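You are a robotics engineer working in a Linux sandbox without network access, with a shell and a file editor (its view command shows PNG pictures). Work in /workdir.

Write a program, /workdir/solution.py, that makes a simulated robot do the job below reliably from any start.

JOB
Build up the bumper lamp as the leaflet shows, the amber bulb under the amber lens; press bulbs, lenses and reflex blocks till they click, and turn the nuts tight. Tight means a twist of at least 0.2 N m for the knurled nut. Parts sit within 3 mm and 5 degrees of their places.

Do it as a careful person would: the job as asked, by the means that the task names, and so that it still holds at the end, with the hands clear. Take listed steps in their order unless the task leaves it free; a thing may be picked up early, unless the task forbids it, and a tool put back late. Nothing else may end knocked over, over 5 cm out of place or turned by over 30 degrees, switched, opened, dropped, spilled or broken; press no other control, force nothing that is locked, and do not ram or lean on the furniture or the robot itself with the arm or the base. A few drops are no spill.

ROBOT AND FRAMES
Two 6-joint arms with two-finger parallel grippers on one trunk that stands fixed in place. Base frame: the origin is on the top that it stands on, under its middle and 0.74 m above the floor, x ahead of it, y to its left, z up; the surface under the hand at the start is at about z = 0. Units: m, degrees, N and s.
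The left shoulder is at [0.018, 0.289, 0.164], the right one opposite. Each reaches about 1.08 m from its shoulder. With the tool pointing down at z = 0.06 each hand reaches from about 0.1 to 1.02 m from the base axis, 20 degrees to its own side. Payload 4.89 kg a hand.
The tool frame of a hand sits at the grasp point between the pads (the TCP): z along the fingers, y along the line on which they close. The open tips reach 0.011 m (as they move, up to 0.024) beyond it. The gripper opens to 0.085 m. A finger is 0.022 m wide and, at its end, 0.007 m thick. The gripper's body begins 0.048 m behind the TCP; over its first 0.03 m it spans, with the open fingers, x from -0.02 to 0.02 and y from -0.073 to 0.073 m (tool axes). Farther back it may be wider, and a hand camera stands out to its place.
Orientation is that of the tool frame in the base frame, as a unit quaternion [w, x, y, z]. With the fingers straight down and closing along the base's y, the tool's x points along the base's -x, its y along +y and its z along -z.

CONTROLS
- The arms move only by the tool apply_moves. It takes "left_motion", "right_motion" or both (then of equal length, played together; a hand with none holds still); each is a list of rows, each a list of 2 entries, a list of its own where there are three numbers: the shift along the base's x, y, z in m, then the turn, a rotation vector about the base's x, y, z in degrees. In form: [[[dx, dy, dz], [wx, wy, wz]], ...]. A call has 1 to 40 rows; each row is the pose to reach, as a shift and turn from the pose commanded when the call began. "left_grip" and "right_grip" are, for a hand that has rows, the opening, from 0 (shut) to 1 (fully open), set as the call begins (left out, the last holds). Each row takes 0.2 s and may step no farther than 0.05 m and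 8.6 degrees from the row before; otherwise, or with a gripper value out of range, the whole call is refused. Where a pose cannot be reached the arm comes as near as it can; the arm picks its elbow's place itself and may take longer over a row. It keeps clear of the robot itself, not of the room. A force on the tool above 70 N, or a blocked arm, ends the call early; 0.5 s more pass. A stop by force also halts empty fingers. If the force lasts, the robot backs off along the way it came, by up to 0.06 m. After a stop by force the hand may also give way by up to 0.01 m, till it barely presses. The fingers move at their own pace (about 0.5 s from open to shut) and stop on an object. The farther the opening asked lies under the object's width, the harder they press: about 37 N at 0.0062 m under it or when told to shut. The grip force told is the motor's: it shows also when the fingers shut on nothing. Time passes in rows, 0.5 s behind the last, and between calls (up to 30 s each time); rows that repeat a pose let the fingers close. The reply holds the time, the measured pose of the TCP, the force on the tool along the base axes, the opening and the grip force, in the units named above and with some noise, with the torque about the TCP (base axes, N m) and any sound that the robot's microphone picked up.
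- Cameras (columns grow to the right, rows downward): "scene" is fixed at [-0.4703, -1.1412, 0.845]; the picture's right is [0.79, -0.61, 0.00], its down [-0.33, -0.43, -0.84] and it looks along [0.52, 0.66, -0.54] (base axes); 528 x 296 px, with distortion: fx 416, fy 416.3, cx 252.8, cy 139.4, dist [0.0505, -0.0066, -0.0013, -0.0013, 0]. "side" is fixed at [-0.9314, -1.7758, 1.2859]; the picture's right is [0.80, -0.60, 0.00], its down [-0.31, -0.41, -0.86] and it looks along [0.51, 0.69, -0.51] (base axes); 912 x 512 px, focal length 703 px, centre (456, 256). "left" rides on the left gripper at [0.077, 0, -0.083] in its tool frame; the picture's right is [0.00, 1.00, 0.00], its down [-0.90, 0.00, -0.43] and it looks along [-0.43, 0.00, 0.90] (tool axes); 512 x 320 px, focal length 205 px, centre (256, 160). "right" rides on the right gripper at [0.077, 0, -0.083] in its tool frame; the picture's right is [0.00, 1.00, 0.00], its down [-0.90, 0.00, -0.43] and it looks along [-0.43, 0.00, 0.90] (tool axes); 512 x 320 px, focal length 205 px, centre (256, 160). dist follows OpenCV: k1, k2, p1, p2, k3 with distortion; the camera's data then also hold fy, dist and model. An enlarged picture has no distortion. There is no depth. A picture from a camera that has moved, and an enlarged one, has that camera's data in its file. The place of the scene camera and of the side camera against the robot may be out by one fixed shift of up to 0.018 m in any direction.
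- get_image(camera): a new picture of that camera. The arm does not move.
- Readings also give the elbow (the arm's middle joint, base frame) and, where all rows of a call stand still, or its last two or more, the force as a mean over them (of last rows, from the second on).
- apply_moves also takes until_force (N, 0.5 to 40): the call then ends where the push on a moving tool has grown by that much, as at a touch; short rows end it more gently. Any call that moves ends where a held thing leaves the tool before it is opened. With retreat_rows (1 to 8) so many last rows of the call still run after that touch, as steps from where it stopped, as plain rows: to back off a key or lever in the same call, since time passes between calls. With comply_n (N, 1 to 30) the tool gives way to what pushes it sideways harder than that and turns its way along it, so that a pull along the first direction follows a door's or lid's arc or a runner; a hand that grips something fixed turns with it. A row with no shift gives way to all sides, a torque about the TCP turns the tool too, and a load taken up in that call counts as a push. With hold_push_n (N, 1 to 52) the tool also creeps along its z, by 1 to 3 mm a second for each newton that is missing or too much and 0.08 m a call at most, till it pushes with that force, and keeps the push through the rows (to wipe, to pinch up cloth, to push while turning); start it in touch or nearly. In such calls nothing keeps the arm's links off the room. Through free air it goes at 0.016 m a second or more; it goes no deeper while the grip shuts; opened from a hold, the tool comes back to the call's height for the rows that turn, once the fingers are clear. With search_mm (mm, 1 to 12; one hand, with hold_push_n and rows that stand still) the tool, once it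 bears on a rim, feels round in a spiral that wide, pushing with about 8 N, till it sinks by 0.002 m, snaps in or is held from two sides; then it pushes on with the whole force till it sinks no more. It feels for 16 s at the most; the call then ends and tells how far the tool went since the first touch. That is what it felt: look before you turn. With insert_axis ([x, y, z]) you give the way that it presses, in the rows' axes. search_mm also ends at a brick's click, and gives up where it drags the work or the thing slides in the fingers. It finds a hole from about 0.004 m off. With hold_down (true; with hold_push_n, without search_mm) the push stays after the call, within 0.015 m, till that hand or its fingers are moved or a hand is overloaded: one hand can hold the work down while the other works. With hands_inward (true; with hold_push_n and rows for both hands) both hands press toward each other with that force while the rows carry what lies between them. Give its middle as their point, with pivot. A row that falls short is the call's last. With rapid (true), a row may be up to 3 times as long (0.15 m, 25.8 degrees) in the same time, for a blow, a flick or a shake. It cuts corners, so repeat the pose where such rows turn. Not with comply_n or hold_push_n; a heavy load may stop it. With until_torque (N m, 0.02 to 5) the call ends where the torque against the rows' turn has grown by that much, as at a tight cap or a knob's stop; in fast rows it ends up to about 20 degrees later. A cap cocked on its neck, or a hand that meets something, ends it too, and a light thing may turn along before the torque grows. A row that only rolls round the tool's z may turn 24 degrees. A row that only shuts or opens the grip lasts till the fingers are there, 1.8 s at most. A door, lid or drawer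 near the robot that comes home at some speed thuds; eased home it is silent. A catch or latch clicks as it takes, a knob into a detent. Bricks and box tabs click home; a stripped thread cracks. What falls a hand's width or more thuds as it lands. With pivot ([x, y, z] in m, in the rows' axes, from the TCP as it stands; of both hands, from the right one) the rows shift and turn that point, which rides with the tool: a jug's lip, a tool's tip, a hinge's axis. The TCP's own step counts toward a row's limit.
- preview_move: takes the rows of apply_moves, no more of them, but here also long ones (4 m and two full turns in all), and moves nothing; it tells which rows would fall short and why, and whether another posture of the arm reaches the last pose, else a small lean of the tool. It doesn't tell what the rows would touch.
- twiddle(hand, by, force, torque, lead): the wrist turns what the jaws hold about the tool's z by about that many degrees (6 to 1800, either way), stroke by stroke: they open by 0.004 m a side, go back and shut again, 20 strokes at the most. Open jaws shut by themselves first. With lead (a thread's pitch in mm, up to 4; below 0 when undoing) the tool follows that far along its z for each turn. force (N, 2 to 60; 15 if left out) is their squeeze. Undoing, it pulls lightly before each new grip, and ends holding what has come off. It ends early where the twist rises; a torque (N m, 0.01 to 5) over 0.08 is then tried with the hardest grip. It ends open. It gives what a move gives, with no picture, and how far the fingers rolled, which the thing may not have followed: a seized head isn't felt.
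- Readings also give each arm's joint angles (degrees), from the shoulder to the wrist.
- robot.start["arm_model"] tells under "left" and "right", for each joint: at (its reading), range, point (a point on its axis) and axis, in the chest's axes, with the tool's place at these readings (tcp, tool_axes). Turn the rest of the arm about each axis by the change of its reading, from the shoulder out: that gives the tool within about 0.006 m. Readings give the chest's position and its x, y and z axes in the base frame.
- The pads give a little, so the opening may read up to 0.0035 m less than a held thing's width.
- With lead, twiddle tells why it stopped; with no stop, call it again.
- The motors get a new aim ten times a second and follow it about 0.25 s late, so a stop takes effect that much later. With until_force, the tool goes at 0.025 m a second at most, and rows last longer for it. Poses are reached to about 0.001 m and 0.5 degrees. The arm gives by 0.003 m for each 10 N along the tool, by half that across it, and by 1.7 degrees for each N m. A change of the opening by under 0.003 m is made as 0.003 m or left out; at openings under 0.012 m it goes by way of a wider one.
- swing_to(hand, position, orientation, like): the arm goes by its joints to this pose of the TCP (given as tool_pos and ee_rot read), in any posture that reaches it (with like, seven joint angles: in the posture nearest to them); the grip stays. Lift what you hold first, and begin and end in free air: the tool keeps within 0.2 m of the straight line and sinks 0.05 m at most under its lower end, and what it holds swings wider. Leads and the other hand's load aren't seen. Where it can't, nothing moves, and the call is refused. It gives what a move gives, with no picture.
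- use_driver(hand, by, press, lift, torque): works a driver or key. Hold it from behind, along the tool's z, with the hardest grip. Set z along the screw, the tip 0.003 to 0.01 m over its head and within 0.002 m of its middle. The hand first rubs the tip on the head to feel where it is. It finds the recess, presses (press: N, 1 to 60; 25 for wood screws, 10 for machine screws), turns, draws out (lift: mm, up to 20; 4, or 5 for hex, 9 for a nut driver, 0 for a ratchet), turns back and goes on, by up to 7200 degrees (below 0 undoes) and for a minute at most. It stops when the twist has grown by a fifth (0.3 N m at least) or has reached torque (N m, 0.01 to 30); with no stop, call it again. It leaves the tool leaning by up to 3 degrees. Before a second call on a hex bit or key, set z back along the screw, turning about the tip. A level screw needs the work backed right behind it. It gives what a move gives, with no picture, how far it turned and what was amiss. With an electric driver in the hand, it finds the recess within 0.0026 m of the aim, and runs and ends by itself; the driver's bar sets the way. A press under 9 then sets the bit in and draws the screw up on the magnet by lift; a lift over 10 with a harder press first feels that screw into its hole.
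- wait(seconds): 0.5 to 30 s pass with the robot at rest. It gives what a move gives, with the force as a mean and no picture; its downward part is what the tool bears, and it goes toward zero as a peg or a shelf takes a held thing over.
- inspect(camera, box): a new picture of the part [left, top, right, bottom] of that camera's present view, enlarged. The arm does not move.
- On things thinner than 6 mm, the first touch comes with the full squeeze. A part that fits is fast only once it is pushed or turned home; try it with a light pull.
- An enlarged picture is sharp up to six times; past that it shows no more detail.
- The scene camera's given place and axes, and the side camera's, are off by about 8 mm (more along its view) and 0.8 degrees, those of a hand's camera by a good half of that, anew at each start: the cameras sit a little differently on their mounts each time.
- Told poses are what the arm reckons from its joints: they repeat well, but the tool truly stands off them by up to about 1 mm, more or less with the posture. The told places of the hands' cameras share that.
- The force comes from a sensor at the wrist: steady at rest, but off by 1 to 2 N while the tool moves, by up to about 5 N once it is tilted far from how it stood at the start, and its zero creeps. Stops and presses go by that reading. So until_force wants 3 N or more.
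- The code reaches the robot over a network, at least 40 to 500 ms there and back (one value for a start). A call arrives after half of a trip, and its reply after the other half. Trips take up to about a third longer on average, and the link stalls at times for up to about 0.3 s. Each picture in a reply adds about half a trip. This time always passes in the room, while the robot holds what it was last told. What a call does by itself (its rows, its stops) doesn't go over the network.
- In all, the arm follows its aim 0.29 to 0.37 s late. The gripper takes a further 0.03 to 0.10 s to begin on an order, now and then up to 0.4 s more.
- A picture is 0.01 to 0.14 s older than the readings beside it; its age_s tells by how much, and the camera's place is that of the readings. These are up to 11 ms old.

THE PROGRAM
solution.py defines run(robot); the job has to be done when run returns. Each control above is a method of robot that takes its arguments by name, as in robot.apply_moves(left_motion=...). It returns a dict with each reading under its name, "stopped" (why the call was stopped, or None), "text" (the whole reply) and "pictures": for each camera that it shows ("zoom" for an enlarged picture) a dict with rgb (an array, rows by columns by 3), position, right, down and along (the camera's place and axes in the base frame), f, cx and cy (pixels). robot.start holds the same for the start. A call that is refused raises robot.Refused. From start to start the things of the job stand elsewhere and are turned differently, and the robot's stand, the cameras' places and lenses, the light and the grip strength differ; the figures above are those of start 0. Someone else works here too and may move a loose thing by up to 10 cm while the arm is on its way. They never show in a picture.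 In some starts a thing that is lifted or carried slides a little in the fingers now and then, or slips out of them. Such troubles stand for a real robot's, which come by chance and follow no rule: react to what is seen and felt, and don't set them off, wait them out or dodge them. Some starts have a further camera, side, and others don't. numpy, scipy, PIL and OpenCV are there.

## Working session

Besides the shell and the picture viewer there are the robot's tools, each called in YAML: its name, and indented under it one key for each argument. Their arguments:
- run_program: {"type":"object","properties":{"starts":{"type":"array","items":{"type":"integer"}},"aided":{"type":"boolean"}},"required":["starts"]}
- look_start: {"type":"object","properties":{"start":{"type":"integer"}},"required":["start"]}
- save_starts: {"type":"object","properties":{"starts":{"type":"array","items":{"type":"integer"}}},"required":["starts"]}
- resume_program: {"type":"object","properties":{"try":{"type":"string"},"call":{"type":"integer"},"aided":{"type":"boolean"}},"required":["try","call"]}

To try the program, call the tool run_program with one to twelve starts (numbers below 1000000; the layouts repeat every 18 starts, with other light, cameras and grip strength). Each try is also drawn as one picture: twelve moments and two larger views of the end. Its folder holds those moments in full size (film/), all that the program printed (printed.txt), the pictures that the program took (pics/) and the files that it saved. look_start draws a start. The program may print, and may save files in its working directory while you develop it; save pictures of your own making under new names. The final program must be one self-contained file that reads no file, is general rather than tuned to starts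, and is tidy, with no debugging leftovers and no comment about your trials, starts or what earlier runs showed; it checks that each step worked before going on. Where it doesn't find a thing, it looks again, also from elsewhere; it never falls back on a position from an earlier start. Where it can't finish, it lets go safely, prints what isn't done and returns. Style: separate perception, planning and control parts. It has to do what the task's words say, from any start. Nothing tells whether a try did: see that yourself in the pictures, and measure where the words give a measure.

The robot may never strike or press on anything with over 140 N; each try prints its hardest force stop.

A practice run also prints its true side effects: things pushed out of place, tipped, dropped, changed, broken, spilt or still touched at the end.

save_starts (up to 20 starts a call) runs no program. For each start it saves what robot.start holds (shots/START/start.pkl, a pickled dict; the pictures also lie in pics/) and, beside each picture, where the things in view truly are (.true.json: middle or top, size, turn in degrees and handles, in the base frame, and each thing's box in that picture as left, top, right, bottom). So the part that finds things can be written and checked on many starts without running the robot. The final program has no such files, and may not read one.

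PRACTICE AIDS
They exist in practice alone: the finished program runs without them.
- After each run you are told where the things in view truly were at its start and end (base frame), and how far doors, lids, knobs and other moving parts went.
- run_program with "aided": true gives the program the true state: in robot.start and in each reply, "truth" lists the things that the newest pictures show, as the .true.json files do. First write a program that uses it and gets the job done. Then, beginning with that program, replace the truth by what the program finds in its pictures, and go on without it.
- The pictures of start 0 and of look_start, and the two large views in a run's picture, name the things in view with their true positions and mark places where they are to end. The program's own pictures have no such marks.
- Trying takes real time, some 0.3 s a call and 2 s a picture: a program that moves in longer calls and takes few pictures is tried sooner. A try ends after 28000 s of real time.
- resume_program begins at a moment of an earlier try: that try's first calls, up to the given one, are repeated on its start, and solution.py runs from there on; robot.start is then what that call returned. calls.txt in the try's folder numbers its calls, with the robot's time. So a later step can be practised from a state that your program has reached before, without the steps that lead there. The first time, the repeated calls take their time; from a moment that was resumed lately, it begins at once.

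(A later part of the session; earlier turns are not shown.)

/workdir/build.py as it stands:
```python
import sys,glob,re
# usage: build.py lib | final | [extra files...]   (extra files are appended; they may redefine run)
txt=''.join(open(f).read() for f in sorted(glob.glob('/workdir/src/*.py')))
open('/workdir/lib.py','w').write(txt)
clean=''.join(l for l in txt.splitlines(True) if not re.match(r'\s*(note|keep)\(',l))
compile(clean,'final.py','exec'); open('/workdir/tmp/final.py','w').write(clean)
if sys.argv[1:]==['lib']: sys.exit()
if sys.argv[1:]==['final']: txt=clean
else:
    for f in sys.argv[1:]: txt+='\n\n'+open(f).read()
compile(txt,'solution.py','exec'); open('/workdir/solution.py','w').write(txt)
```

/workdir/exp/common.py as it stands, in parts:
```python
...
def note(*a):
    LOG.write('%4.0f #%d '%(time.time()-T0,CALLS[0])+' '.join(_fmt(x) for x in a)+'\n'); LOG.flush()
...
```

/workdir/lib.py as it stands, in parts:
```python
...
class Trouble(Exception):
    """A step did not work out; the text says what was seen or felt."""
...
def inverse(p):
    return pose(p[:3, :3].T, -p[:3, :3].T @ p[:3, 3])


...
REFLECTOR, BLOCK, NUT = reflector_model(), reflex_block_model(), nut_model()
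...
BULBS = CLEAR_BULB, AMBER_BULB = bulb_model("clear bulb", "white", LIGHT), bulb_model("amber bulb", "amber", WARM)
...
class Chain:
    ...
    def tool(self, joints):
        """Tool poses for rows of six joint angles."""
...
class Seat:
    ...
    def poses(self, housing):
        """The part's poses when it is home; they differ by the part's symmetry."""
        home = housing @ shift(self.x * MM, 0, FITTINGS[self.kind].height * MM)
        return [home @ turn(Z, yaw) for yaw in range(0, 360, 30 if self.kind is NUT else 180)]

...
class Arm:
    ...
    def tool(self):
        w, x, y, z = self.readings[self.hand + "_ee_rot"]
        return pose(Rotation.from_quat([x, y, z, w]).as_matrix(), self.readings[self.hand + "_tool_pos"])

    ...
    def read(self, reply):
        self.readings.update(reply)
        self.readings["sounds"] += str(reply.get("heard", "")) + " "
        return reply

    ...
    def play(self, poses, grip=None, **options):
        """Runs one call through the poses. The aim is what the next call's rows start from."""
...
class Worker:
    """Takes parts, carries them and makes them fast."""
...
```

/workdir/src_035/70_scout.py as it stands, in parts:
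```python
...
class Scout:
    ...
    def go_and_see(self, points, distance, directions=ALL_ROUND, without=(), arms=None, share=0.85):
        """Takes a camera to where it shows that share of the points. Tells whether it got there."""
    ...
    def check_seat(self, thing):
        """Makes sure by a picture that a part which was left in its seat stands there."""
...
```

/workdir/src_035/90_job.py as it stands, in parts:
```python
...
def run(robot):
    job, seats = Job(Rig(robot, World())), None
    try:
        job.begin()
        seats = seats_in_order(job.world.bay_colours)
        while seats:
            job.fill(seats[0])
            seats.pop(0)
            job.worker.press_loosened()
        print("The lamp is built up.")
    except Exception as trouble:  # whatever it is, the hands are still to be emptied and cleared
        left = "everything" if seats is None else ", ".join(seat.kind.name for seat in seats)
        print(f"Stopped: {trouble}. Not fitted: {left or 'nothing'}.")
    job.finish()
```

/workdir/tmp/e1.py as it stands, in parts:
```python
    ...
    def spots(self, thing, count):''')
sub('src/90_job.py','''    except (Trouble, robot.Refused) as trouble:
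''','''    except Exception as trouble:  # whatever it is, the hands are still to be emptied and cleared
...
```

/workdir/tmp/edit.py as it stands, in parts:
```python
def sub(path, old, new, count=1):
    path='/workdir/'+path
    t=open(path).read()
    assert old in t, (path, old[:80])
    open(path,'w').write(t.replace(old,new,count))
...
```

run_program:
  starts: [500,501,502,503,504,505,506,507,508,509,510,511]

```text
start 500: the program ran to its end; ended at 1491 s after 495 calls; force stops 0; side effects: none; picture: runs/035_start500/film.png
truly, at the start (base frame, m): chrome reflector middle [0.22, 0.29, 0.01], turned -57.0 degrees; chrome reflector middle [0.251, 0.411, 0.01], turned 56.0 degrees; chrome reflector middle [0.387, 0.335, 0.01], turned 151.0 degrees; lamp bezel middle [0.323, -0.108, 0.017], turned 94.0 degrees; amber bulb middle [0.346, 0.248, 0.01], turned 114.0 degrees; clear bulb middle [0.113, 0.147, 0.01], turned 168.0 degrees; clear bulb middle [0.399, 0.129, 0.01], turned -114.0 degrees; amber lamp lens middle [0.162, -0.534, 0.022], turned 150.0 degrees; red lamp lens middle [0.31, -0.332, 0.022], turned -60.0 degrees; white lamp lens middle [0.293, -0.497, 0.022], turned -92.0 degrees; red reflex block middle [0.226, -0.344, 0.013], turned -63.0 degrees; red reflex block middle [0.033, -0.299, 0.013], turned -111.0 degrees; knurled nut middle [0.291, -0.407, 0.008], turned -52.0 degrees; knurled nut middle [0.43, -0.47, 0.008], turned -45.0 degrees; leaflet middle [0.548, -0.076, 0.133], turned -88.0 degrees; bezel rest middle [0.37, -0.05, 0.006], turned -90.0 degrees
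truly, at the end (base frame, m): chrome reflector middle [0.25, -0.115, 0.034], turned 90.0 degrees; chrome reflector middle [0.25, 0.013, 0.034], turned 90.0 degrees; lamp bezel middle [0.25, -0.05, 0.036], turned 90.0 degrees; clear bulb middle [0.25, -0.114, 0.049], turned 89.0 degrees; amber lamp lens middle [0.25, 0.014, 0.051], turned 90.0 degrees; red lamp lens middle [0.25, -0.05, 0.051], turned -90.0 degrees; white lamp lens middle [0.25, -0.114, 0.051], turned 90.0 degrees; red reflex block middle [0.25, -0.159, 0.037], turned 90.0 degrees; red reflex block middle [0.25, 0.059, 0.037], turned 91.0 degrees; knurled nut middle [0.25, -0.2, 0.049], turned 146.0 degrees; knurled nut middle [0.25, 0.1, 0.049], turned -171.0 degrees
The lamp is built up.

start 501: the program ran to its end; ended at 1577 s after 556 calls; force stops 0; side effects: none; picture: runs/035_start501/film.png
truly, at the start (base frame, m): chrome reflector middle [0.103, -0.061, 0.01], turned -131.0 degrees; chrome reflector middle [0.152, -0.229, 0.01], turned -114.0 degrees; chrome reflector middle [0.175, 0.085, 0.01], turned -147.0 degrees; lamp bezel middle [0.349, -0.209, 0.018], turned -90.0 degrees; amber bulb middle [0.38, 0.002, 0.01], turned 127.0 degrees; clear bulb middle [0.223, 0.23, 0.01], turned 68.0 degrees; clear bulb middle [0.372, 0.232, 0.01], turned 28.0 degrees; amber lamp lens middle [0.465, -0.632, 0.022], turned 94.0 degrees; red lamp lens middle [0.199, -0.532, 0.022], turned -134.0 degrees; white lamp lens middle [0.254, -0.762, 0.022], turned -134.0 degrees; red reflex block middle [0.387, -0.542, 0.013], turned -102.0 degrees; red reflex block middle [0.101, -0.704, 0.013], turned -70.0 degrees; knurled nut middle [0.298, -0.662, 0.008], turned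 -114.0 degrees; knurled nut middle [0.094, -0.639, 0.008], turned 108.0 degrees; leaflet middle [0.569, -0.209, 0.133], turned -79.0 degrees; bezel rest middle [0.349, -0.209, 0.006], turned -90.0 degrees
truly, at the end (base frame, m): chrome reflector middle [0.25, -0.186, 0.034], turned -90.0 degrees; chrome reflector middle [0.25, -0.313, 0.034], turned -90.0 degrees; chrome reflector middle [0.25, -0.25, 0.034], turned -91.0 degrees; lamp bezel middle [0.25, -0.25, 0.036], turned -90.0 degrees; amber bulb middle [0.25, -0.186, 0.049], turned 88.0 degrees; clear bulb middle [0.25, -0.314, 0.049], turned 90.0 degrees; clear bulb middle [0.25, -0.25, 0.049], turned 90.0 degrees; amber lamp lens middle [0.25, -0.186, 0.051], turned 90.0 degrees; red lamp lens middle [0.25, -0.25, 0.051], turned -90.0 degrees; white lamp lens middle [0.25, -0.314, 0.051], turned -90.0 degrees; red reflex block middle [0.25, -0.359, 0.037], turned -90.0 degrees; red reflex block middle [0.25, -0.141, 0.037], turned 90.0 degrees; knurled nut middle [0.25, -0.4, 0.05], turned 158.0 degrees; knurled nut middle [0.25, -0.1, 0.049], turned 40.0 degrees
The lamp is built up.

start 502: the program ran to its end; ended at 1322 s after 432 calls; force stops 0; side effects: none; picture: runs/035_start502/film.png
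truly, at the start (base frame, m): chrome reflector middle [0.258, 0.351, 0.01], turned 95.0 degrees; chrome reflector middle [0.408, 0.391, 0.01], turned -137.0 degrees; chrome reflector middle [0.069, 0.253, 0.01], turned -90.0 degrees; lamp bezel middle [0.357, 0.015, 0.018], turned 75.0 degrees; amber bulb middle [0.138, 0.204, 0.01], turned -27.0 degrees; clear bulb middle [0.146, 0.058, 0.01], turned 107.0 degrees; clear bulb middle [0.326, 0.296, 0.012], turned -34.0 degrees; amber lamp lens middle [0.353, -0.453, 0.022], turned 2.0 degrees; red lamp lens middle [0.374, -0.286, 0.022], turned 172.0 degrees; white lamp lens middle [0.01, -0.168, 0.022], turned -30.0 degrees; red reflex block middle [0.097, -0.202, 0.013], turned 69.0 degrees; red reflex block middle [0.174, -0.221, 0.013], turned -60.0 degrees; knurled nut middle [0.14, -0.02, 0.008], turned 32.0 degrees; knurled nut middle [0.322, -0.2, 0.008], turned 33.0 degrees; leaflet middle [0.591, 0.011, 0.133], turned -82.0 degrees; spray can middle [0.665, 0.61, 0.1], turned -96.0 degrees
truly, at the end (base frame, m): chrome reflector middle [0.25, 0.05, 0.034], turned 90.0 degrees; chrome reflector middle [0.25, 0.114, 0.034], turned 90.0 degrees; chrome reflector middle [0.25, -0.014, 0.034], turned 90.0 degrees; lamp bezel middle [0.25, 0.049, 0.036], turned 90.0 degrees; amber bulb middle [0.25, 0.114, 0.049], turned -90.0 degrees; clear bulb middle [0.25, -0.014, 0.049], turned -90.0 degrees; clear bulb middle [0.25, 0.05, 0.049], turned 90.0 degrees; amber lamp lens middle [0.25, 0.114, 0.051], turned 90.0 degrees; red lamp lens middle [0.25, 0.05, 0.051], turned -90.0 degrees; white lamp lens middle [0.25, -0.014, 0.051], turned -90.0 degrees; red reflex block middle [0.25, 0.159, 0.037], turned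 89.0 degrees; red reflex block middle [0.25, -0.059, 0.037], turned 90.0 degrees; knurled nut middle [0.25, -0.1, 0.049], turned -101.0 degrees; knurled nut middle [0.25, 0.2, 0.049], turned -103.0 degrees
The lamp is built up.

start 503: the program ran to its end; ended at 1413 s after 465 calls; force stops 0; side effects: none; picture: runs/035_start503/film.png
truly, at the start (base frame, m): chrome reflector middle [0.215, 0.163, 0.01], turned -131.0 degrees; chrome reflector middle [0.386, 0.374, 0.01], turned 20.0 degrees; chrome reflector middle [0.056, 0.293, 0.01], turned 101.0 degrees; lamp bezel middle [0.399, -0.112, 0.018], turned -85.0 degrees; amber bulb middle [0.494, 0.125, 0.01], turned 117.0 degrees; clear bulb middle [0.31, 0.056, 0.01], turned 142.0 degrees; clear bulb middle [0.114, 0.186, 0.01], turned 0.0 degrees; amber lamp lens middle [0.398, -0.552, 0.022], turned 159.0 degrees; red lamp lens middle [0.263, -0.339, 0.022], turned 14.0 degrees; white lamp lens middle [0.056, -0.167, 0.022], turned 27.0 degrees; red reflex block middle [0.423, -0.358, 0.013], turned 45.0 degrees; red reflex block middle [0.227, -0.595, 0.013], turned 4.0 degrees; knurled nut middle [0.374, -0.416, 0.008], turned -16.0 degrees; knurled nut middle [0.268, -0.426, 0.008], turned 84.0 degrees; parts box middle [0.645, -0.62, 0.05], turned -86.0 degrees; leaflet middle [0.611, -0.18, 0.133], turned -93.0 degrees
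truly, at the end (base frame, m): chrome reflector middle [0.251, -0.164, 0.034], turned -90.0 degrees; chrome reflector middle [0.25, -0.1, 0.034], turned 90.0 degrees; chrome reflector middle [0.25, -0.036, 0.034], turned 90.0 degrees; lamp bezel middle [0.25, -0.099, 0.036], turned -90.0 degrees; clear bulb middle [0.25, -0.164, 0.049], turned 93.0 degrees; clear bulb middle [0.25, -0.1, 0.049], turned 89.0 degrees; amber lamp lens middle [0.25, -0.036, 0.051], turned 90.0 degrees; red lamp lens middle [0.25, -0.1, 0.051], turned -90.0 degrees; white lamp lens middle [0.25, -0.164, 0.051], turned 90.0 degrees; red reflex block middle [0.25, -0.209, 0.037], turned 91.0 degrees; red reflex block middle [0.25, 0.009, 0.037], turned 90.0 degrees; knurled nut middle [0.25, 0.05, 0.049], turned -118.0 degrees; knurled nut middle [0.25, -0.25, 0.049], turned -139.0 degrees
The lamp is built up.

start 504: the program ran to its end; ended at 1541 s after 497 calls; force stops 0; side effects: none; picture: runs/035_start504/film.png
truly, at the start (base frame, m): chrome reflector middle [0.157, 0.263, 0.01], turned -166.0 degrees; chrome reflector middle [0.08, 0.103, 0.01], turned -142.0 degrees; chrome reflector middle [0.413, 0.12, 0.01], turned 53.0 degrees; lamp bezel middle [0.402, -0.132, 0.015], turned 93.0 degrees; amber bulb middle [0.123, 0.023, 0.01], turned -84.0 degrees; clear bulb middle [0.092, -0.191, 0.01], turned 85.0 degrees; clear bulb middle [0.396, 0.294, 0.01], turned -18.0 degrees; amber lamp lens middle [0.261, -0.672, 0.022], turned 151.0 degrees; red lamp lens middle [0.451, -0.424, 0.022], turned 88.0 degrees; white lamp lens middle [0.089, -0.272, 0.022], turned -62.0 degrees; red reflex block middle [0.493, -0.612, 0.013], turned 158.0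 degrees; red reflex block middle [0.062, -0.575, 0.013], turned -34.0 degrees; knurled nut middle [0.29, -0.399, 0.008], turned 87.0 degrees; knurled nut middle [0.262, -0.556, 0.008], turned 104.0 degrees; leaflet middle [0.607, -0.153, 0.133], turned -87.0 degrees; parts box middle [0.645, -0.67, 0.05], turned -86.0 degrees
truly, at the end (base frame, m): chrome reflector middle [0.25, -0.086, 0.034], turned -90.0 degrees; chrome reflector middle [0.25, -0.214, 0.034], turned 90.0 degrees; chrome reflector middle [0.25, -0.151, 0.034], turned -90.0 degrees; lamp bezel middle [0.251, -0.149, 0.036], turned 90.0 degrees; amber bulb middle [0.25, -0.086, 0.049], turned 90.0 degrees; clear bulb middle [0.25, -0.214, 0.049], turned 89.0 degrees; clear bulb middle [0.25, -0.15, 0.049], turned 90.0 degrees; amber lamp lens middle [0.25, -0.086, 0.051], turned 90.0 degrees; red lamp lens middle [0.25, -0.15, 0.051], turned 90.0 degrees; white lamp lens middle [0.25, -0.214, 0.051], turned 90.0 degrees; red reflex block middle [0.25, -0.041, 0.037], turned 90.0 degrees; knurled nut middle [0.25, 0.0, 0.049], turned 31.0 degrees
While fitting the reflex block: the reflex block is not where it was.
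The lamp is built up.

start 505: the program ran to its end; ended at 1614 s after 484 calls; force stops 0; side effects: none; picture: runs/035_start505/film.png
truly, at the start (base frame, m): chrome reflector middle [0.133, 0.24, 0.01], turned 3.0 degrees; chrome reflector middle [0.437, 0.401, 0.01], turned 136.0 degrees; chrome reflector middle [0.179, 0.464, 0.01], turned 152.0 degrees; lamp bezel middle [0.415, -0.031, 0.012], turned 81.0 degrees; amber bulb middle [0.376, 0.315, 0.01], turned 174.0 degrees; clear bulb middle [0.251, 0.583, 0.01], turned -114.0 degrees; clear bulb middle [0.376, 0.493, 0.01], turned 22.0 degrees; amber lamp lens middle [0.281, -0.327, 0.022], turned 22.0 degrees; red lamp lens middle [0.088, 0.119, 0.022], turned -172.0 degrees; white lamp lens middle [0.396, -0.271, 0.022], turned 116.0 degrees; red reflex block middle [0.296, -0.107, 0.013], turned 64.0 degrees; red reflex block middle [0.183, -0.121, 0.013], turned 49.0 degrees; knurled nut middle [0.192, -0.059, 0.008], turned -108.0 degrees; knurled nut middle [0.092, -0.215, 0.008], turned 31.0 degrees; leaflet middle [0.592, 0.077, 0.133], turned -88.0 degrees; spray can middle [0.665, 0.71, 0.1], turned -96.0 degrees
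truly, at the end (base frame, m): chrome reflector middle [0.25, 0.085, 0.034], turned 90.0 degrees; chrome reflector middle [0.25, 0.15, 0.034], turned 90.0 degrees; chrome reflector middle [0.251, 0.214, 0.034], turned 90.0 degrees; lamp bezel middle [0.251, 0.15, 0.036], turned -90.0 degrees; amber bulb middle [0.25, 0.214, 0.049], turned -88.0 degrees; clear bulb middle [0.25, 0.15, 0.049], turned -89.0 degrees; clear bulb middle [0.25, 0.086, 0.049], turned -90.0 degrees; amber lamp lens middle [0.25, 0.214, 0.051], turned -90.0 degrees; red lamp lens middle [0.25, 0.15, 0.051], turned 89.0 degrees; white lamp lens middle [0.25, 0.086, 0.051], turned -90.0 degrees; red reflex block middle [0.25, 0.041, 0.037], turned 90.0 degrees; red reflex block middle [0.25, 0.259, 0.037], turned 90.0 degrees; knurled nut middle [0.25, 0.0, 0.05], turned -110.0 degrees; knurled nut middle [0.25, 0.3, 0.049], turned -102.0 degrees
While fitting the reflector: the right arm fell short by 0.014 m.
The lamp is built up.

start 506: the program ran to its end; ended at 1583 s after 531 calls; force stops 0; side effects: none; picture: runs/035_start506/film.png
truly, at the start (base frame, m): chrome reflector middle [0.216, 0.586, 0.01], turned 56.0 degrees; chrome reflector middle [0.1, 0.716, 0.01], turned -55.0 degrees; chrome reflector middle [0.401, 0.621, 0.01], turned 117.0 degrees; lamp bezel middle [0.399, 0.208, 0.018], turned -104.0 degrees; amber bulb middle [0.424, 0.416, 0.01], turned -15.0 degrees; clear bulb middle [0.143, 0.582, 0.01], turned -48.0 degrees; clear bulb middle [0.396, 0.728, 0.01], turned -17.0 degrees; amber lamp lens middle [0.202, -0.169, 0.022], turned -170.0 degrees; red lamp lens middle [0.412, -0.138, 0.022], turned -84.0 degrees; white lamp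 lens middle [0.143, 0.234, 0.022], turned -124.0 degrees; red reflex block middle [0.262, -0.08, 0.013], turned 123.0 degrees; red reflex block middle [0.097, 0.05, 0.013], turned 65.0 degrees; knurled nut middle [0.32, -0.051, 0.008], turned 78.0 degrees; knurled nut middle [0.256, -0.297, 0.008], turned -154.0 degrees; bulb stand middle [0.315, 0.57, 0.008], turned -90.0 degrees; bezel rest middle [0.399, 0.208, 0.006], turned -104.0 degrees
truly, at the end (base frame, m): chrome reflector middle [0.25, 0.314, 0.034], turned 90.0 degrees; chrome reflector middle [0.25, 0.25, 0.034], turned -90.0 degrees; chrome reflector middle [0.25, 0.186, 0.034], turned 90.0 degrees; lamp bezel middle [0.25, 0.251, 0.036], turned 90.0 degrees; amber bulb middle [0.25, 0.314, 0.049], turned -90.0 degrees; clear bulb middle [0.25, 0.25, 0.049], turned -90.0 degrees; clear bulb middle [0.25, 0.186, 0.049], turned -91.0 degrees; amber lamp lens middle [0.25, 0.314, 0.051], turned 90.0 degrees; red lamp lens middle [0.25, 0.25, 0.051], turned 90.0 degrees; white lamp lens middle [0.25, 0.186, 0.051], turned -90.0 degrees; red reflex block middle [0.25, 0.141, 0.037], turned -90.0 degrees; red reflex block middle [0.25, 0.359, 0.037], turned 90.0 degrees; knurled nut middle [0.25, 0.1, 0.05], turned 105.0 degrees; knurled nut middle [0.25, 0.4, 0.049], turned -79.0 degrees
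While fitting the reflector: the reflector was not gripped as planned.
The lamp is built up.

start 507: the program ran to its end; ended at 1365 s after 467 calls; force stops 0; side effects: none; picture: runs/035_start507/film.png
truly, at the start (base frame, m): chrome reflector middle [0.435, 0.647, 0.01], turned 13.0 degrees; chrome reflector middle [0.254, 0.727, 0.01], turned -81.0 degrees; chrome reflector middle [0.397, 0.502, 0.01], turned 20.0 degrees; lamp bezel middle [0.37, 0.25, 0.018], turned -90.0 degrees; amber bulb middle [0.319, 0.461, 0.01], turned 167.0 degrees; clear bulb middle [0.22, 0.528, 0.01], turned -76.0 degrees; clear bulb middle [0.332, 0.694, 0.01], turned -131.0 degrees; amber lamp lens middle [0.337, -0.154, 0.022], turned 156.0 degrees; red lamp lens middle [0.238, -0.048, 0.022], turned 72.0 degrees; white lamp lens middle [0.021, -0.193, 0.022], turned -81.0 degrees; red reflex block middle [0.265, -0.254, 0.013], turned 46.0 degrees; red reflex block middle [0.328, -0.03, 0.013], turned -86.0 degrees; knurled nut middle [0.44, 0.031, 0.008], turned -35.0 degrees; knurled nut middle [0.25, 0.027, 0.008], turned -6.0 degrees; leaflet middle [0.592, 0.18, 0.133], turned -96.0 degrees; bulb stand middle [0.315, 0.57, 0.008], turned -90.0 degrees
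truly, at the end (base frame, m): chrome reflector middle [0.25, 0.25, 0.034], turned 90.0 degrees; chrome reflector middle [0.25, 0.314, 0.034], turned -90.0 degrees; chrome reflector middle [0.25, 0.186, 0.034], turned -90.0 degrees; lamp bezel middle [0.25, 0.25, 0.036], turned 90.0 degrees; amber bulb middle [0.25, 0.314, 0.049], turned -90.0 degrees; clear bulb middle [0.25, 0.25, 0.049], turned -91.0 degrees; clear bulb middle [0.25, 0.186, 0.049], turned -90.0 degrees; amber lamp lens middle [0.25, 0.314, 0.051], turned 91.0 degrees; red lamp lens middle [0.25, 0.25, 0.051], turned 90.0 degrees; white lamp lens middle [0.25, 0.186, 0.051], turned -90.0 degrees; red reflex block middle [0.25, 0.359, 0.037], turned 90.0 degrees; red reflex block middle [0.25, 0.141, 0.037], turned 90.0 degrees; knurled nut middle [0.25, 0.4, 0.049], turned 69.0 degrees; knurled nut middle [0.25, 0.1, 0.05], turned 142.0 degrees
The lamp is built up.

start 508: the program ran to its end; ended at 1739 s after 502 calls; force stops 0; side effects: none; picture: runs/035_start508/film.png
truly, at the start (base frame, m): chrome reflector middle [0.335, 0.662, 0.01], turned -67.0 degrees; chrome reflector middle [0.237, 0.58, 0.01], turned -91.0 degrees; chrome reflector middle [0.19, 0.468, 0.01], turned -87.0 degrees; lamp bezel middle [0.362, 0.199, 0.017], turned 100.0 degrees; amber bulb middle [0.384, 0.525, 0.01], turned -68.0 degrees; clear bulb middle [0.103, 0.534, 0.01], turned -162.0 degrees; clear bulb middle [0.431, 0.427, 0.01], turned 50.0 degrees; amber lamp lens middle [0.296, -0.316, 0.022], turned 129.0 degrees; red lamp lens middle [0.297, -0.204, 0.022], turned 121.0 degrees; white lamp lens middle [0.056, -0.161, 0.022], turned 115.0 degrees; red reflex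 block middle [0.395, -0.334, 0.013], turned 75.0 degrees; red reflex block middle [0.117, -0.064, 0.013], turned 175.0 degrees; knurled nut middle [0.261, -0.081, 0.008], turned 61.0 degrees; knurled nut middle [0.556, -0.093, 0.008], turned -79.0 degrees; leaflet middle [0.592, 0.225, 0.133], turned -89.0 degrees; bezel rest middle [0.379, 0.166, 0.006], turned -95.0 degrees
truly, at the end (base frame, m): chrome reflector middle [0.25, 0.086, 0.034], turned -90.0 degrees; chrome reflector middle [0.25, 0.15, 0.034], turned -90.0 degrees; chrome reflector middle [0.25, 0.214, 0.034], turned -90.0 degrees; lamp bezel middle [0.25, 0.149, 0.036], turned -90.0 degrees; amber bulb middle [0.25, 0.214, 0.049], turned -90.0 degrees; clear bulb middle [0.25, 0.086, 0.049], turned -89.0 degrees; clear bulb middle [0.25, 0.15, 0.049], turned -90.0 degrees; amber lamp lens middle [0.25, 0.214, 0.051], turned -90.0 degrees; red lamp lens middle [0.25, 0.15, 0.051], turned -90.0 degrees; white lamp lens middle [0.25, 0.086, 0.051], turned 90.0 degrees; red reflex block middle [0.25, 0.259, 0.037], turned -90.0 degrees; red reflex block middle [0.25, 0.041, 0.037], turned 90.0 degrees; knurled nut middle [0.25, 0.0, 0.05], turned -1.0 degrees; knurled nut middle [0.25, 0.3, 0.049], turned 3.0 degrees
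The lamp is built up.

start 509: the program ran to its end; ended at 1403 s after 452 calls; force stops 0; side effects: none; picture: runs/035_start509/film.png
truly, at the start (base frame, m): chrome reflector middle [0.099, -0.044, 0.01], turned -68.0 degrees; chrome reflector middle [0.435, 0.284, 0.01], turned 27.0 degrees; chrome reflector middle [0.387, 0.148, 0.01], turned -85.0 degrees; lamp bezel middle [0.384, -0.127, 0.017], turned 103.0 degrees; amber bulb middle [0.408, 0.357, 0.01], turned -99.0 degrees; clear bulb middle [0.125, 0.222, 0.01], turned 129.0 degrees; clear bulb middle [0.231, 0.283, 0.01], turned 149.0 degrees; amber lamp lens middle [0.227, -0.411, 0.022], turned 38.0 degrees; red lamp lens middle [0.39, -0.458, 0.022], turned -174.0 degrees; white lamp lens middle [0.292, -0.599, 0.022], turned 81.0 degrees; red reflex block middle [0.2, -0.561, 0.013], turned -38.0 degrees; red reflex block middle [0.345, -0.332, 0.013], turned 98.0 degrees; knurled nut middle [0.127, -0.154, 0.008], turned 175.0 degrees; knurled nut middle [0.261, -0.516, 0.008], turned -171.0 degrees; leaflet middle [0.614, -0.022, 0.133], turned -89.0 degrees; bezel rest middle [0.364, -0.1, 0.006], turned -90.0 degrees
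truly, at the end (base frame, m): chrome reflector middle [0.25, -0.036, 0.034], turned -90.0 degrees; chrome reflector middle [0.25, -0.1, 0.034], turned -90.0 degrees; chrome reflector middle [0.25, -0.165, 0.034], turned 90.0 degrees; lamp bezel middle [0.25, -0.1, 0.036], turned -90.0 degrees; amber bulb middle [0.25, -0.036, 0.049], turned 89.0 degrees; clear bulb middle [0.25, -0.164, 0.049], turned 90.0 degrees; clear bulb middle [0.25, -0.1, 0.049], turned 89.0 degrees; amber lamp lens middle [0.25, -0.036, 0.051], turned 90.0 degrees; red lamp lens middle [0.25, -0.1, 0.051], turned 90.0 degrees; white lamp lens middle [0.25, -0.164, 0.051], turned 90.0 degrees; red reflex block middle [0.25, 0.009, 0.037], turned 90.0 degrees; red reflex block middle [0.25, -0.209, 0.037], turned 90.0 degrees; knurled nut middle [0.25, -0.25, 0.05], turned -13.0 degrees; knurled nut middle [0.25, 0.05, 0.049], turned 52.0 degrees
The lamp is built up.

start 510: the program ran to its end; ended at 1725 s after 523 calls; force stops 0; side effects: none; picture: runs/035_start510/film.png
truly, at the start (base frame, m): chrome reflector middle [0.154, 0.624, 0.01], turned 19.0 degrees; chrome reflector middle [0.152, 0.524, 0.01], turned 163.0 degrees; chrome reflector middle [0.274, 0.641, 0.01], turned -60.0 degrees; lamp bezel middle [0.373, 0.102, 0.018], turned -80.0 degrees; amber bulb middle [0.209, 0.367, 0.01], turned 80.0 degrees; clear bulb middle [0.37, 0.325, 0.01], turned -134.0 degrees; clear bulb middle [0.435, 0.314, 0.01], turned 127.0 degrees; amber lamp lens middle [0.318, -0.338, 0.022], turned 68.0 degrees; red lamp lens middle [0.051, -0.126, 0.022], turned -114.0 degrees; white lamp lens middle [0.371, -0.124, 0.022], turned 177.0 degrees; red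 reflex block middle [0.107, 0.011, 0.013], turned 103.0 degrees; red reflex block middle [0.145, -0.135, 0.013], turned 155.0 degrees; knurled nut middle [0.469, -0.226, 0.008], turned 81.0 degrees; knurled nut middle [0.283, -0.217, 0.008], turned 19.0 degrees; leaflet middle [0.591, 0.047, 0.133], turned -91.0 degrees; bezel rest middle [0.366, 0.146, 0.006], turned -89.0 degrees
truly, at the end (base frame, m): chrome reflector middle [0.25, 0.15, 0.034], turned 90.0 degrees; chrome reflector middle [0.25, 0.214, 0.034], turned 90.0 degrees; chrome reflector middle [0.25, 0.085, 0.034], turned -90.0 degrees; lamp bezel middle [0.25, 0.149, 0.036], turned -90.0 degrees; amber bulb middle [0.25, 0.214, 0.049], turned 88.0 degrees; clear bulb middle [0.25, 0.086, 0.049], turned -90.0 degrees; clear bulb middle [0.25, 0.15, 0.049], turned -88.0 degrees; amber lamp lens middle [0.25, 0.214, 0.051], turned -90.0 degrees; red lamp lens middle [0.25, 0.15, 0.051], turned 90.0 degrees; white lamp lens middle [0.25, 0.086, 0.051], turned 90.0 degrees; red reflex block middle [0.25, 0.259, 0.037], turned -89.0 degrees; red reflex block middle [0.25, 0.041, 0.037], turned 90.0 degrees; knurled nut middle [0.25, 0.3, 0.049], turned -60.0 degrees; knurled nut middle [0.25, 0.0, 0.05], turned 166.0 degrees
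The lamp is built up.

start 511: the program ran to its end; ended at 1464 s after 453 calls; force stops 0; side effects: none; picture: runs/035_start511/film.png
truly, at the start (base frame, m): chrome reflector middle [0.32, 0.318, 0.01], turned -122.0 degrees; chrome reflector middle [0.042, 0.234, 0.01], turned -33.0 degrees; chrome reflector middle [0.139, 0.239, 0.01], turned 89.0 degrees; lamp bezel middle [0.417, -0.09, 0.015], turned 92.0 degrees; amber bulb middle [0.328, 0.114, 0.01], turned 34.0 degrees; clear bulb middle [0.242, 0.208, 0.01], turned -111.0 degrees; clear bulb middle [0.383, 0.23, 0.012], turned 139.0 degrees; amber lamp lens middle [0.231, -0.498, 0.022], turned 9.0 degrees; red lamp lens middle [0.372, -0.313, 0.022], turned 97.0 degrees; white lamp lens middle [0.021, -0.267, 0.022], turned 8.0 degrees; red reflex block middle [0.263, -0.317, 0.013], turned -108.0 degrees; red reflex block middle [0.317, -0.585, 0.013], turned -170.0 degrees; knurled nut middle [0.444, -0.491, 0.008], turned -43.0 degrees; knurled nut middle [0.264, -0.39, 0.008], turned -52.0 degrees; leaflet middle [0.575, -0.047, 0.133], turned -93.0 degrees; parts box middle [0.645, -0.57, 0.05], turned -86.0 degrees
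truly, at the end (base frame, m): chrome reflector middle [0.25, -0.05, 0.034], turned -90.0 degrees; chrome reflector middle [0.25, -0.115, 0.034], turned -90.0 degrees; lamp bezel middle [0.25, -0.049, 0.036], turned -90.0 degrees; amber bulb middle [0.25, 0.014, 0.049], turned -89.0 degrees; clear bulb middle [0.25, -0.05, 0.049], turned 89.0 degrees; amber lamp lens middle [0.25, 0.014, 0.051], turned 91.0 degrees; red lamp lens middle [0.25, -0.05, 0.051], turned 90.0 degrees; white lamp lens middle [0.25, -0.114, 0.051], turned -90.0 degrees; red reflex block middle [0.25, -0.159, 0.037], turned 90.0 degrees; red reflex block middle [0.25, 0.059, 0.037], turned 90.0 degrees; knurled nut middle [0.25, 0.1, 0.049], turned 96.0 degrees; knurled nut middle [0.25, -0.2, 0.05], turned 158.0 degrees
The lamp is built up.
```

```bash
cd /workdir && ls runs/035_start504 runs/035_start504/film && ls runs/035_start504/pics | wc -l && tail -5 runs/035_start504/calls.txt | cut -c1-200 && cat runs/035_start504/printed.txt
```

```text
runs/035_start504:
calls.txt
film
film.png
pics
printed.txt
solution.py

runs/035_start504/film:
00_0s.png
01_40s.png
02_94s.png
03_165s.png
04_255s.png
05_358s.png
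06_502s.png
07_697s.png
08_957s.png
09_1119s.png
10_1315s.png
11_1541s.png
218
493 1485.4 s apply_moves
494 1530.1 s twiddle
495 1531.5 s apply_moves
496 1538.0 s apply_moves
497 1541.1 s apply_moves
While fitting the reflex block: the reflex block is not where it was.
The lamp is built up.
```

View /workdir/runs/035_start504/film.png

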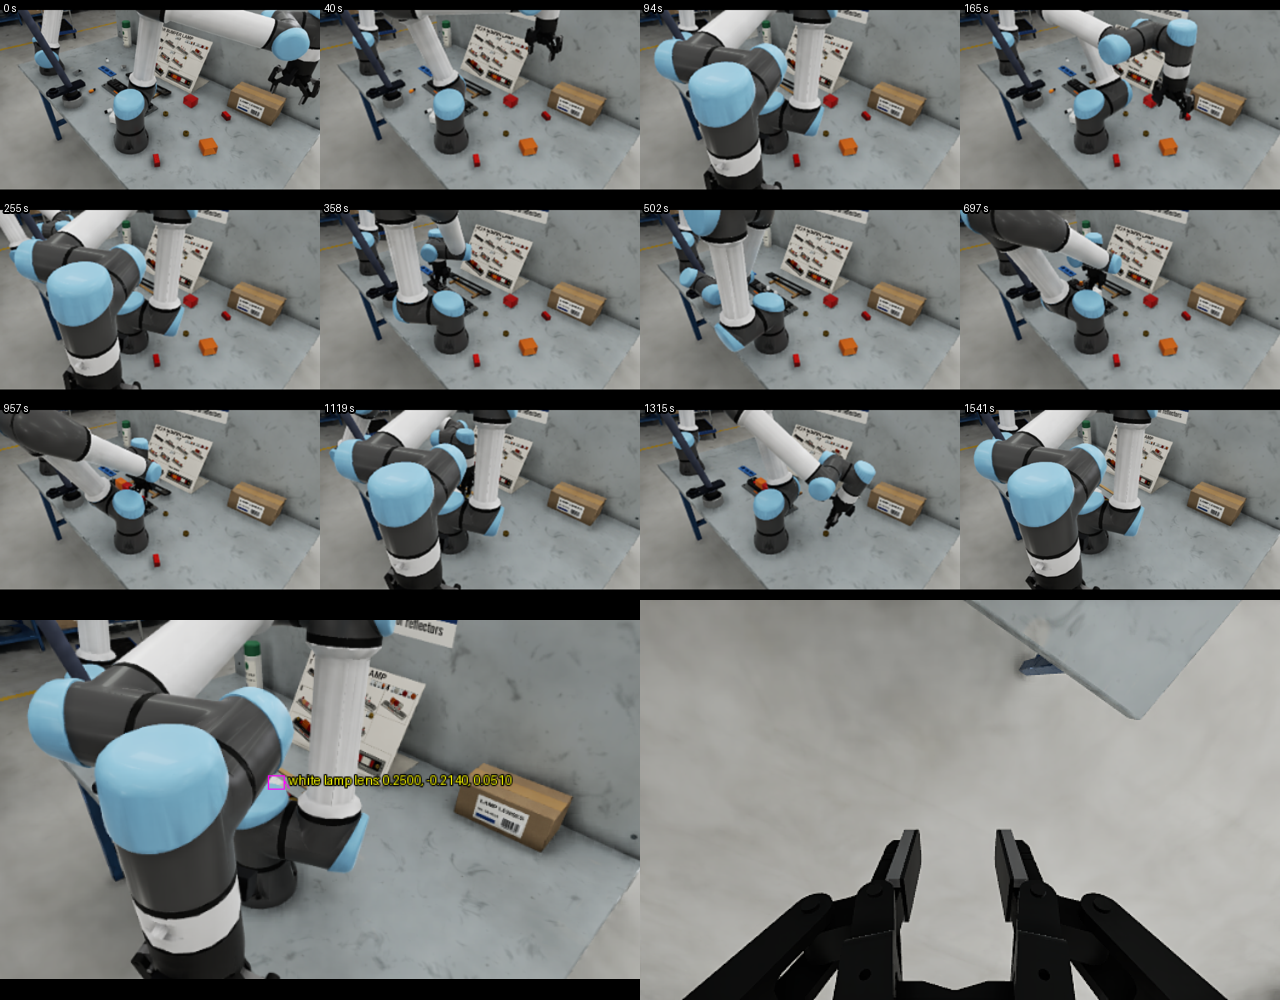

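```bash
cd /workdir && cat tmp/mont.py; ls runs/035_start504/pics | tail -14; python3 - <<'EOF'
import cv2,glob,numpy as np
rows=[]
for s in (500,503,504,511):
    fs=sorted(glob.glob(f'/workdir/runs/035_start{s}/pics/*.png'))[-5:]
    rows.append(np.hstack([cv2.resize(cv2.imread(f),(320,200)) for f in fs]))
cv2.imwrite('/workdir/tmp/a.png',np.vstack(rows))
EOF
```

```text
import sys,cv2,numpy as np,os
def mont(files,cols=3,out='/workdir/tmp/a.png',scale=1.0,label=True):
    ims=[]
    for f in files:
        im=cv2.imread(f) if isinstance(f,str) else f
        if scale!=1: im=cv2.resize(im,None,fx=scale,fy=scale,interpolation=cv2.INTER_CUBIC if scale>1 else cv2.INTER_AREA)
        if label and isinstance(f,str): cv2.putText(im,os.path.basename(f)[:-4],(3,14),0,0.5,(0,255,255),1)
        ims.append(im)
    H=max(i.shape[0] for i in ims);W=max(i.shape[1] for i in ims)
    rows=(len(ims)+cols-1)//cols
    o=np.zeros((rows*H,cols*W,3),np.uint8)
    for k,i in enumerate(ims): o[k//cols*H:k//cols*H+i.shape[0],k%cols*W:k%cols*W+i.shape[1]]=i
    cv2.imwrite(out,o)
if __name__=='__main__':
    mont(sys.argv[4:],int(sys.argv[2]),sys.argv[1],float(sys.argv[3]))
488_zoom.json
488_zoom.png
493_zoom.json
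493_zoom.png
501_zoom.json
501_zoom.png
521_zoom.json
521_zoom.png
527_zoom.json
527_zoom.png
534_zoom.json
534_zoom.png
540_zoom.json
540_zoom.png
```

View /workdir/tmp/a.png

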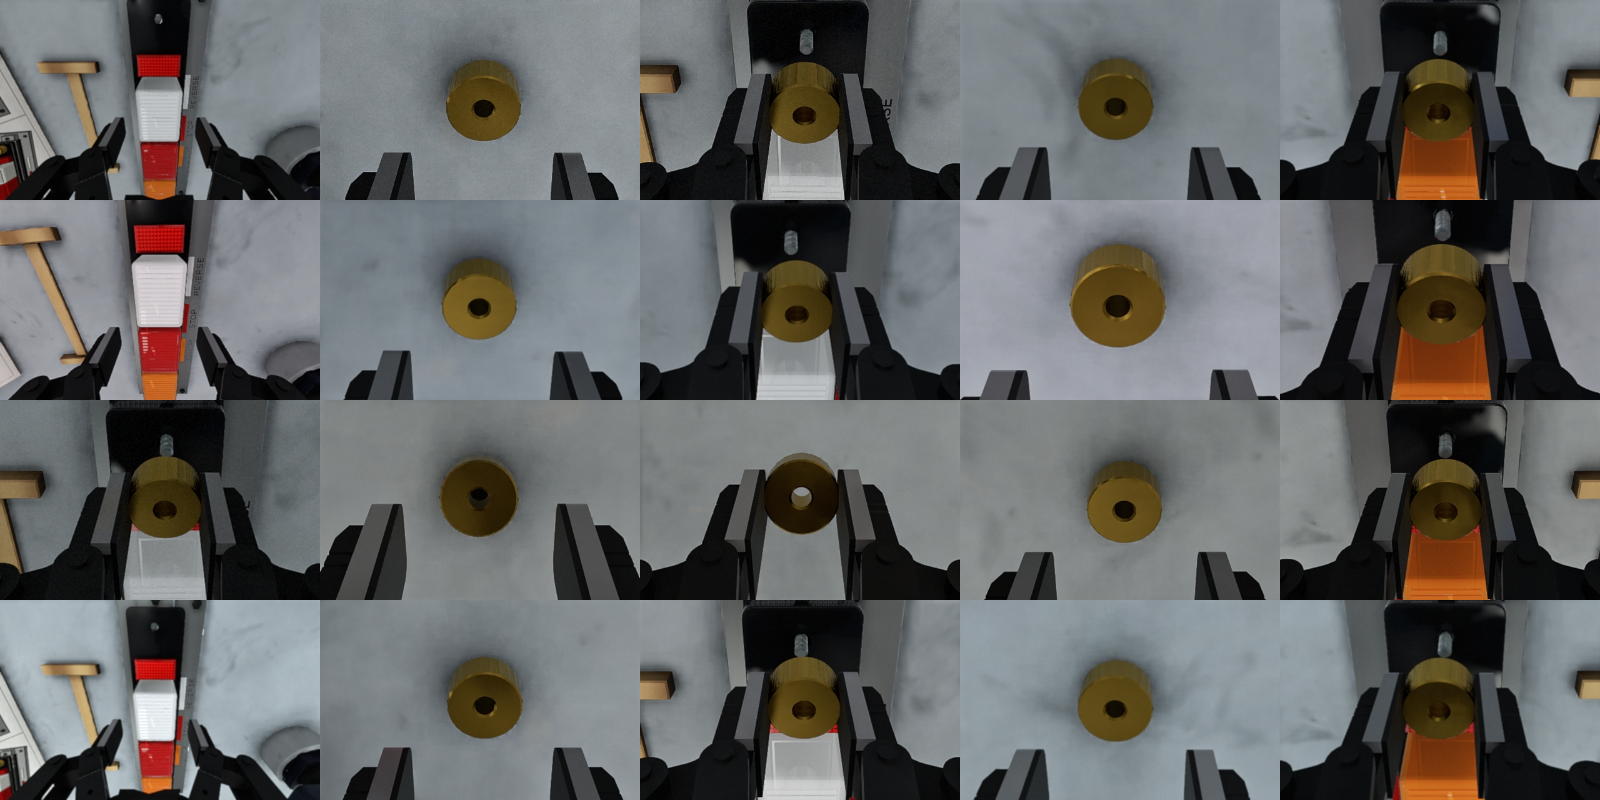

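```bash
cd /workdir/tmp && cat > e6.py <<'EOF'
from edit import *
t=open('/workdir/src/70_scout.py').read()
t=t.rstrip('\n')+'''

    def look_over(self):
        """Makes sure from above that the outer parts of the finished lamp still stand in their seats."""
        lamp = [thing for thing in self.world.things if thing.fitted]
        outer = [thing for thing in lamp if thing.kind not in (REFLECTOR, *BULBS)]
        directions = [(yaw, pitch) for pitch in (0, 12, 25) for yaw in (0, 25, -25, 60, -60)]
        if self.go_and_see(np.array([thing.at for thing in outer]), 0.28, directions, lamp, share=0.99):
            for thing in outer:
                self.check_seat(thing)
'''
open('/workdir/src/70_scout.py','w').write(t)
sub('src/90_job.py','''        print("The lamp is built up.")''','''        job.scout.look_over()
        print("The lamp is built up.")''')
EOF
python3 e6.py; cd ..; python3 build.py exp/common.py; python3 tmp/lint.py | grep -v "undefined .* top"; cat > exp/drop2.py <<'EOF'
import random
RNG=random.Random(); DROPS={}
P_DROP,MAX_DROPS=0.6,1
_deliver=Worker.deliver
def _deliver2(self,leg,seat):
    arm,thing,grasp=self.held
    key=seat and (seat.kind.name,seat.x)
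    if not(seat and DROPS.get(key,0)<MAX_DROPS and RNG.random()<P_DROP): return _deliver(self,leg,seat)
    DROPS[key]=DROPS.get(key,0)+1
    def follow(poses,grip=None):
        del arm.follow
        k=RNG.randint(0,len(poses))
        if k: arm.follow(poses[:k],grip)
        note('DROP',thing.kind.name,k,len(poses),arm.tool@inverse(grasp.tool))
        arm.play(poses[k:k+1] or [arm.aim],min(0.085,grasp.width+0.008))
        raise Trouble('let go on purpose')
    arm.follow=follow
    try: return _deliver(self,leg,seat)
    finally: arm.__dict__.pop('follow',None)
Worker.deliver=_deliver2
EOF
```

```text
2572 lines
```

run_program:
  starts: [505,506]
  aided: true

```text
start 505: the program ran to its end; ended at 1684 s after 494 calls; force stops 0; side effects: none; picture: runs/036_start505/film.png
truly, at the start (base frame, m): chrome reflector middle [0.133, 0.24, 0.01], turned 3.0 degrees; chrome reflector middle [0.437, 0.401, 0.01], turned 136.0 degrees; chrome reflector middle [0.179, 0.464, 0.01], turned 152.0 degrees; lamp bezel middle [0.415, -0.031, 0.012], turned 81.0 degrees; amber bulb middle [0.376, 0.315, 0.01], turned 174.0 degrees; clear bulb middle [0.251, 0.583, 0.01], turned -114.0 degrees; clear bulb middle [0.376, 0.493, 0.01], turned 22.0 degrees; amber lamp lens middle [0.281, -0.327, 0.022], turned 22.0 degrees; red lamp lens middle [0.088, 0.119, 0.022], turned -172.0 degrees; white lamp lens middle [0.396, -0.271, 0.022], turned 116.0 degrees; red reflex block middle [0.296, -0.107, 0.013], turned 64.0 degrees; red reflex block middle [0.183, -0.121, 0.013], turned 49.0 degrees; knurled nut middle [0.192, -0.059, 0.008], turned -108.0 degrees; knurled nut middle [0.092, -0.215, 0.008], turned 31.0 degrees; leaflet middle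 [0.592, 0.077, 0.133], turned -88.0 degrees; spray can middle [0.665, 0.71, 0.1], turned -96.0 degrees
truly, at the end (base frame, m): chrome reflector middle [0.251, 0.085, 0.034], turned 90.0 degrees; chrome reflector middle [0.25, 0.15, 0.034], turned 90.0 degrees; chrome reflector middle [0.25, 0.214, 0.034], turned 91.0 degrees; lamp bezel middle [0.25, 0.149, 0.036], turned 90.0 degrees; amber bulb middle [0.25, 0.214, 0.049], turned -89.0 degrees; clear bulb middle [0.25, 0.15, 0.049], turned -89.0 degrees; clear bulb middle [0.25, 0.086, 0.049], turned -89.0 degrees; amber lamp lens middle [0.25, 0.214, 0.051], turned -90.0 degrees; red lamp lens middle [0.25, 0.15, 0.051], turned 90.0 degrees; white lamp lens middle [0.25, 0.086, 0.051], turned -90.0 degrees; red reflex block middle [0.25, 0.041, 0.037], turned 90.0 degrees; red reflex block middle [0.25, 0.259, 0.037], turned 89.0 degrees; knurled nut middle [0.25, 0.0, 0.049], turned -119.0 degrees; knurled nut middle [0.25, 0.3, 0.049], turned 73.0 degrees
While fitting the reflector: the right arm fell short by 0.013 m.
While fitting the white lens: the white lens is not where it was.
The lamp is built up.

start 506: the program ran to its end; ended at 1541 s after 514 calls; force stops 0; side effects: none; picture: runs/036_start506/film.png
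truly, at the start (base frame, m): chrome reflector middle [0.216, 0.586, 0.01], turned 56.0 degrees; chrome reflector middle [0.1, 0.716, 0.01], turned -55.0 degrees; chrome reflector middle [0.401, 0.621, 0.01], turned 117.0 degrees; lamp bezel middle [0.399, 0.208, 0.018], turned -104.0 degrees; amber bulb middle [0.424, 0.416, 0.01], turned -15.0 degrees; clear bulb middle [0.143, 0.582, 0.01], turned -48.0 degrees; clear bulb middle [0.396, 0.728, 0.01], turned -17.0 degrees; amber lamp lens middle [0.202, -0.169, 0.022], turned -170.0 degrees; red lamp lens middle [0.412, -0.138, 0.022], turned -84.0 degrees; white lamp lens middle [0.143, 0.234, 0.022], turned -124.0 degrees; red reflex block middle [0.262, -0.08, 0.013], turned 123.0 degrees; red reflex block middle [0.097, 0.05, 0.013], turned 65.0 degrees; knurled nut middle [0.32, -0.051, 0.008], turned 78.0 degrees; knurled nut middle [0.256, -0.297, 0.008], turned -154.0 degrees; bulb stand middle [0.315, 0.57, 0.008], turned -90.0 degrees; bezel rest middle [0.399, 0.208, 0.006], turned -104.0 degrees
truly, at the end (base frame, m): chrome reflector middle [0.25, 0.314, 0.034], turned 90.0 degrees; chrome reflector middle [0.251, 0.25, 0.034], turned -90.0 degrees; chrome reflector middle [0.251, 0.186, 0.034], turned 90.0 degrees; lamp bezel middle [0.25, 0.249, 0.036], turned 90.0 degrees; amber bulb middle [0.25, 0.314, 0.049], turned -90.0 degrees; clear bulb middle [0.25, 0.25, 0.049], turned -90.0 degrees; clear bulb middle [0.25, 0.186, 0.049], turned -90.0 degrees; amber lamp lens middle [0.25, 0.314, 0.051], turned 90.0 degrees; red lamp lens middle [0.25, 0.25, 0.051], turned -90.0 degrees; white lamp lens middle [0.25, 0.186, 0.051], turned -90.0 degrees; red reflex block middle [0.25, 0.141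, 0.037], turned -90.0 degrees; red reflex block middle [0.25, 0.359, 0.037], turned 90.0 degrees; knurled nut middle [0.25, 0.1, 0.05], turned 75.0 degrees; knurled nut middle [0.25, 0.4, 0.049], turned -79.0 degrees
The lamp is built up.
```

```bash
cd /workdir && grep -n -B8 -A8 "fell short" runs/036_start505/log.txt | cut -c1-230; for s in 505 506; do tail -10 runs/036_start$s/log.txt | cut -c1-150; done
```

```text
64- 245 #99 leg reflector (left True 0.7613 0.006 [0.0 0.0 21.7 0.0 180.0 0.0] [250.8 149.2 34.1 -0.0 0.1 90.0])
65- 249 #101 in hand 0.8911 0.8458 [-0.7 -1.6 -0.5 -0.0 -0.0 0.0]
66- 255 #104 pushed [-0.3 -0.2 0.3 0.2 -0.1 -0.0] [-0.7 -0.1 1.5]
67- 257 #107 seated 0.8456 0.9125 [-0.1 0.2 0.5 0.1 -0.0 -0.0]
68- 257 #107 STATE None
69- 257 #107 ===== reflector 64
70- 259 #107 leg reflector (right False 16.11 0.006 [-17.8 0.0 14.9 163.1 -0.0 76.1] [260.0 -200.0 10.2 0.0 -0.0 -178.2])
71- 273 #111 refit reflector 0.8063 1 [-2.8 0.6 0.5 -0.1 0.0 -0.0]
72: 274 #112 TROUBLE the right arm fell short by 0.013 m
73- 276 #112 leg reflector (right False 16.71 0.006 [-17.8 0.0 14.9 163.1 -0.0 76.1] [260.0 -200.0 10.2 0.0 -0.0 -178.2])
74- 277 #113 no way
75- 278 #113 leg reflector (right False 17.48 0.006 [-13.3 0.0 19.0 0.0 145.0 0.0] [260.0 -200.0 10.2 0.0 -0.0 -178.2])
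76- 280 #114 no way
77- 282 #114 leg reflector (right False 17.71 0.006 [-14.9 0.0 17.8 0.0 140.0 0.0] [260.0 -200.0 10.2 0.0 -0.0 -118.2])
78- 284 #115 no way
79- 286 #115 leg reflector (right False 18.03 0.006 [-19.0 0.0 13.3 159.7 -0.0 83.1] [260.0 -200.0 10.2 0.0 -0.0 -178.2])
80- 287 #116 no way
1165 #480 pushed [0.1 -0.4 7.0 0.2 0.4 0.1] [-0.7 -0.3 0.4]
1168 #481 pushed [-0.0 -0.8 1.4 -0.2 -0.1 0.1] [0.2 0 1.6]
1212 #482 twiddle None 430 [250.1 299.4 73.4 75.3 -163.2 -0.0]
1251 #484 twiddle None 420 [250.1 299.3 72.9 76.1 -163.0 -0.5]
1298 #486 twiddle None 420 [250.0 299.5 71.4 -75.7 162.4 0.4]
1350 #488 twiddle None 420 [249.5 299.0 70.3 -75.6 162.6 -0.5]
1406 #490 twiddle None 420 [250.0 299.6 68.4 76.1 -163.1 1.3]
1453 #492 twiddle the twist at the wrist rose to the torque asked for 134 [250.2 300.1 69.1 102.2 -147.4 0.9]
1454 #493 STATE None
1459 #494 END
1227 #499 down False [-0.4 0.1 -0.0 0.2 0.2 0.2]
1228 #500 shut 0.0256 0.0255
1229 #501 leg nut (right True 1.214 0.006 [-0.0 0.0 20.0 0.0 180.0 -0.0] [249.9 399.6 56.1 0.1 0.1 90.2])
1234 #503 in hand 0.8568 0.6375 [1.9 0.9 -0.9 -0.0 -0.0 -0.0]
1239 #506 pushed [-0.1 -0.3 0.9 0.0 -0.1 0.0] [0.9 0.3 1.5]
1283 #507 twiddle None 900 [250.5 399.9 74.1 126.8 -127.1 -1.4]
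1337 #509 twiddle None 900 [250.7 400.2 71.4 126.4 -126.7 -2.0]
1371 #511 twiddle the twist at the wrist rose to the torque asked for 371 [250.5 399.9 70.1 95.8 -150.9 -0.5]
1372 #512 STATE None
1379 #514 END
```

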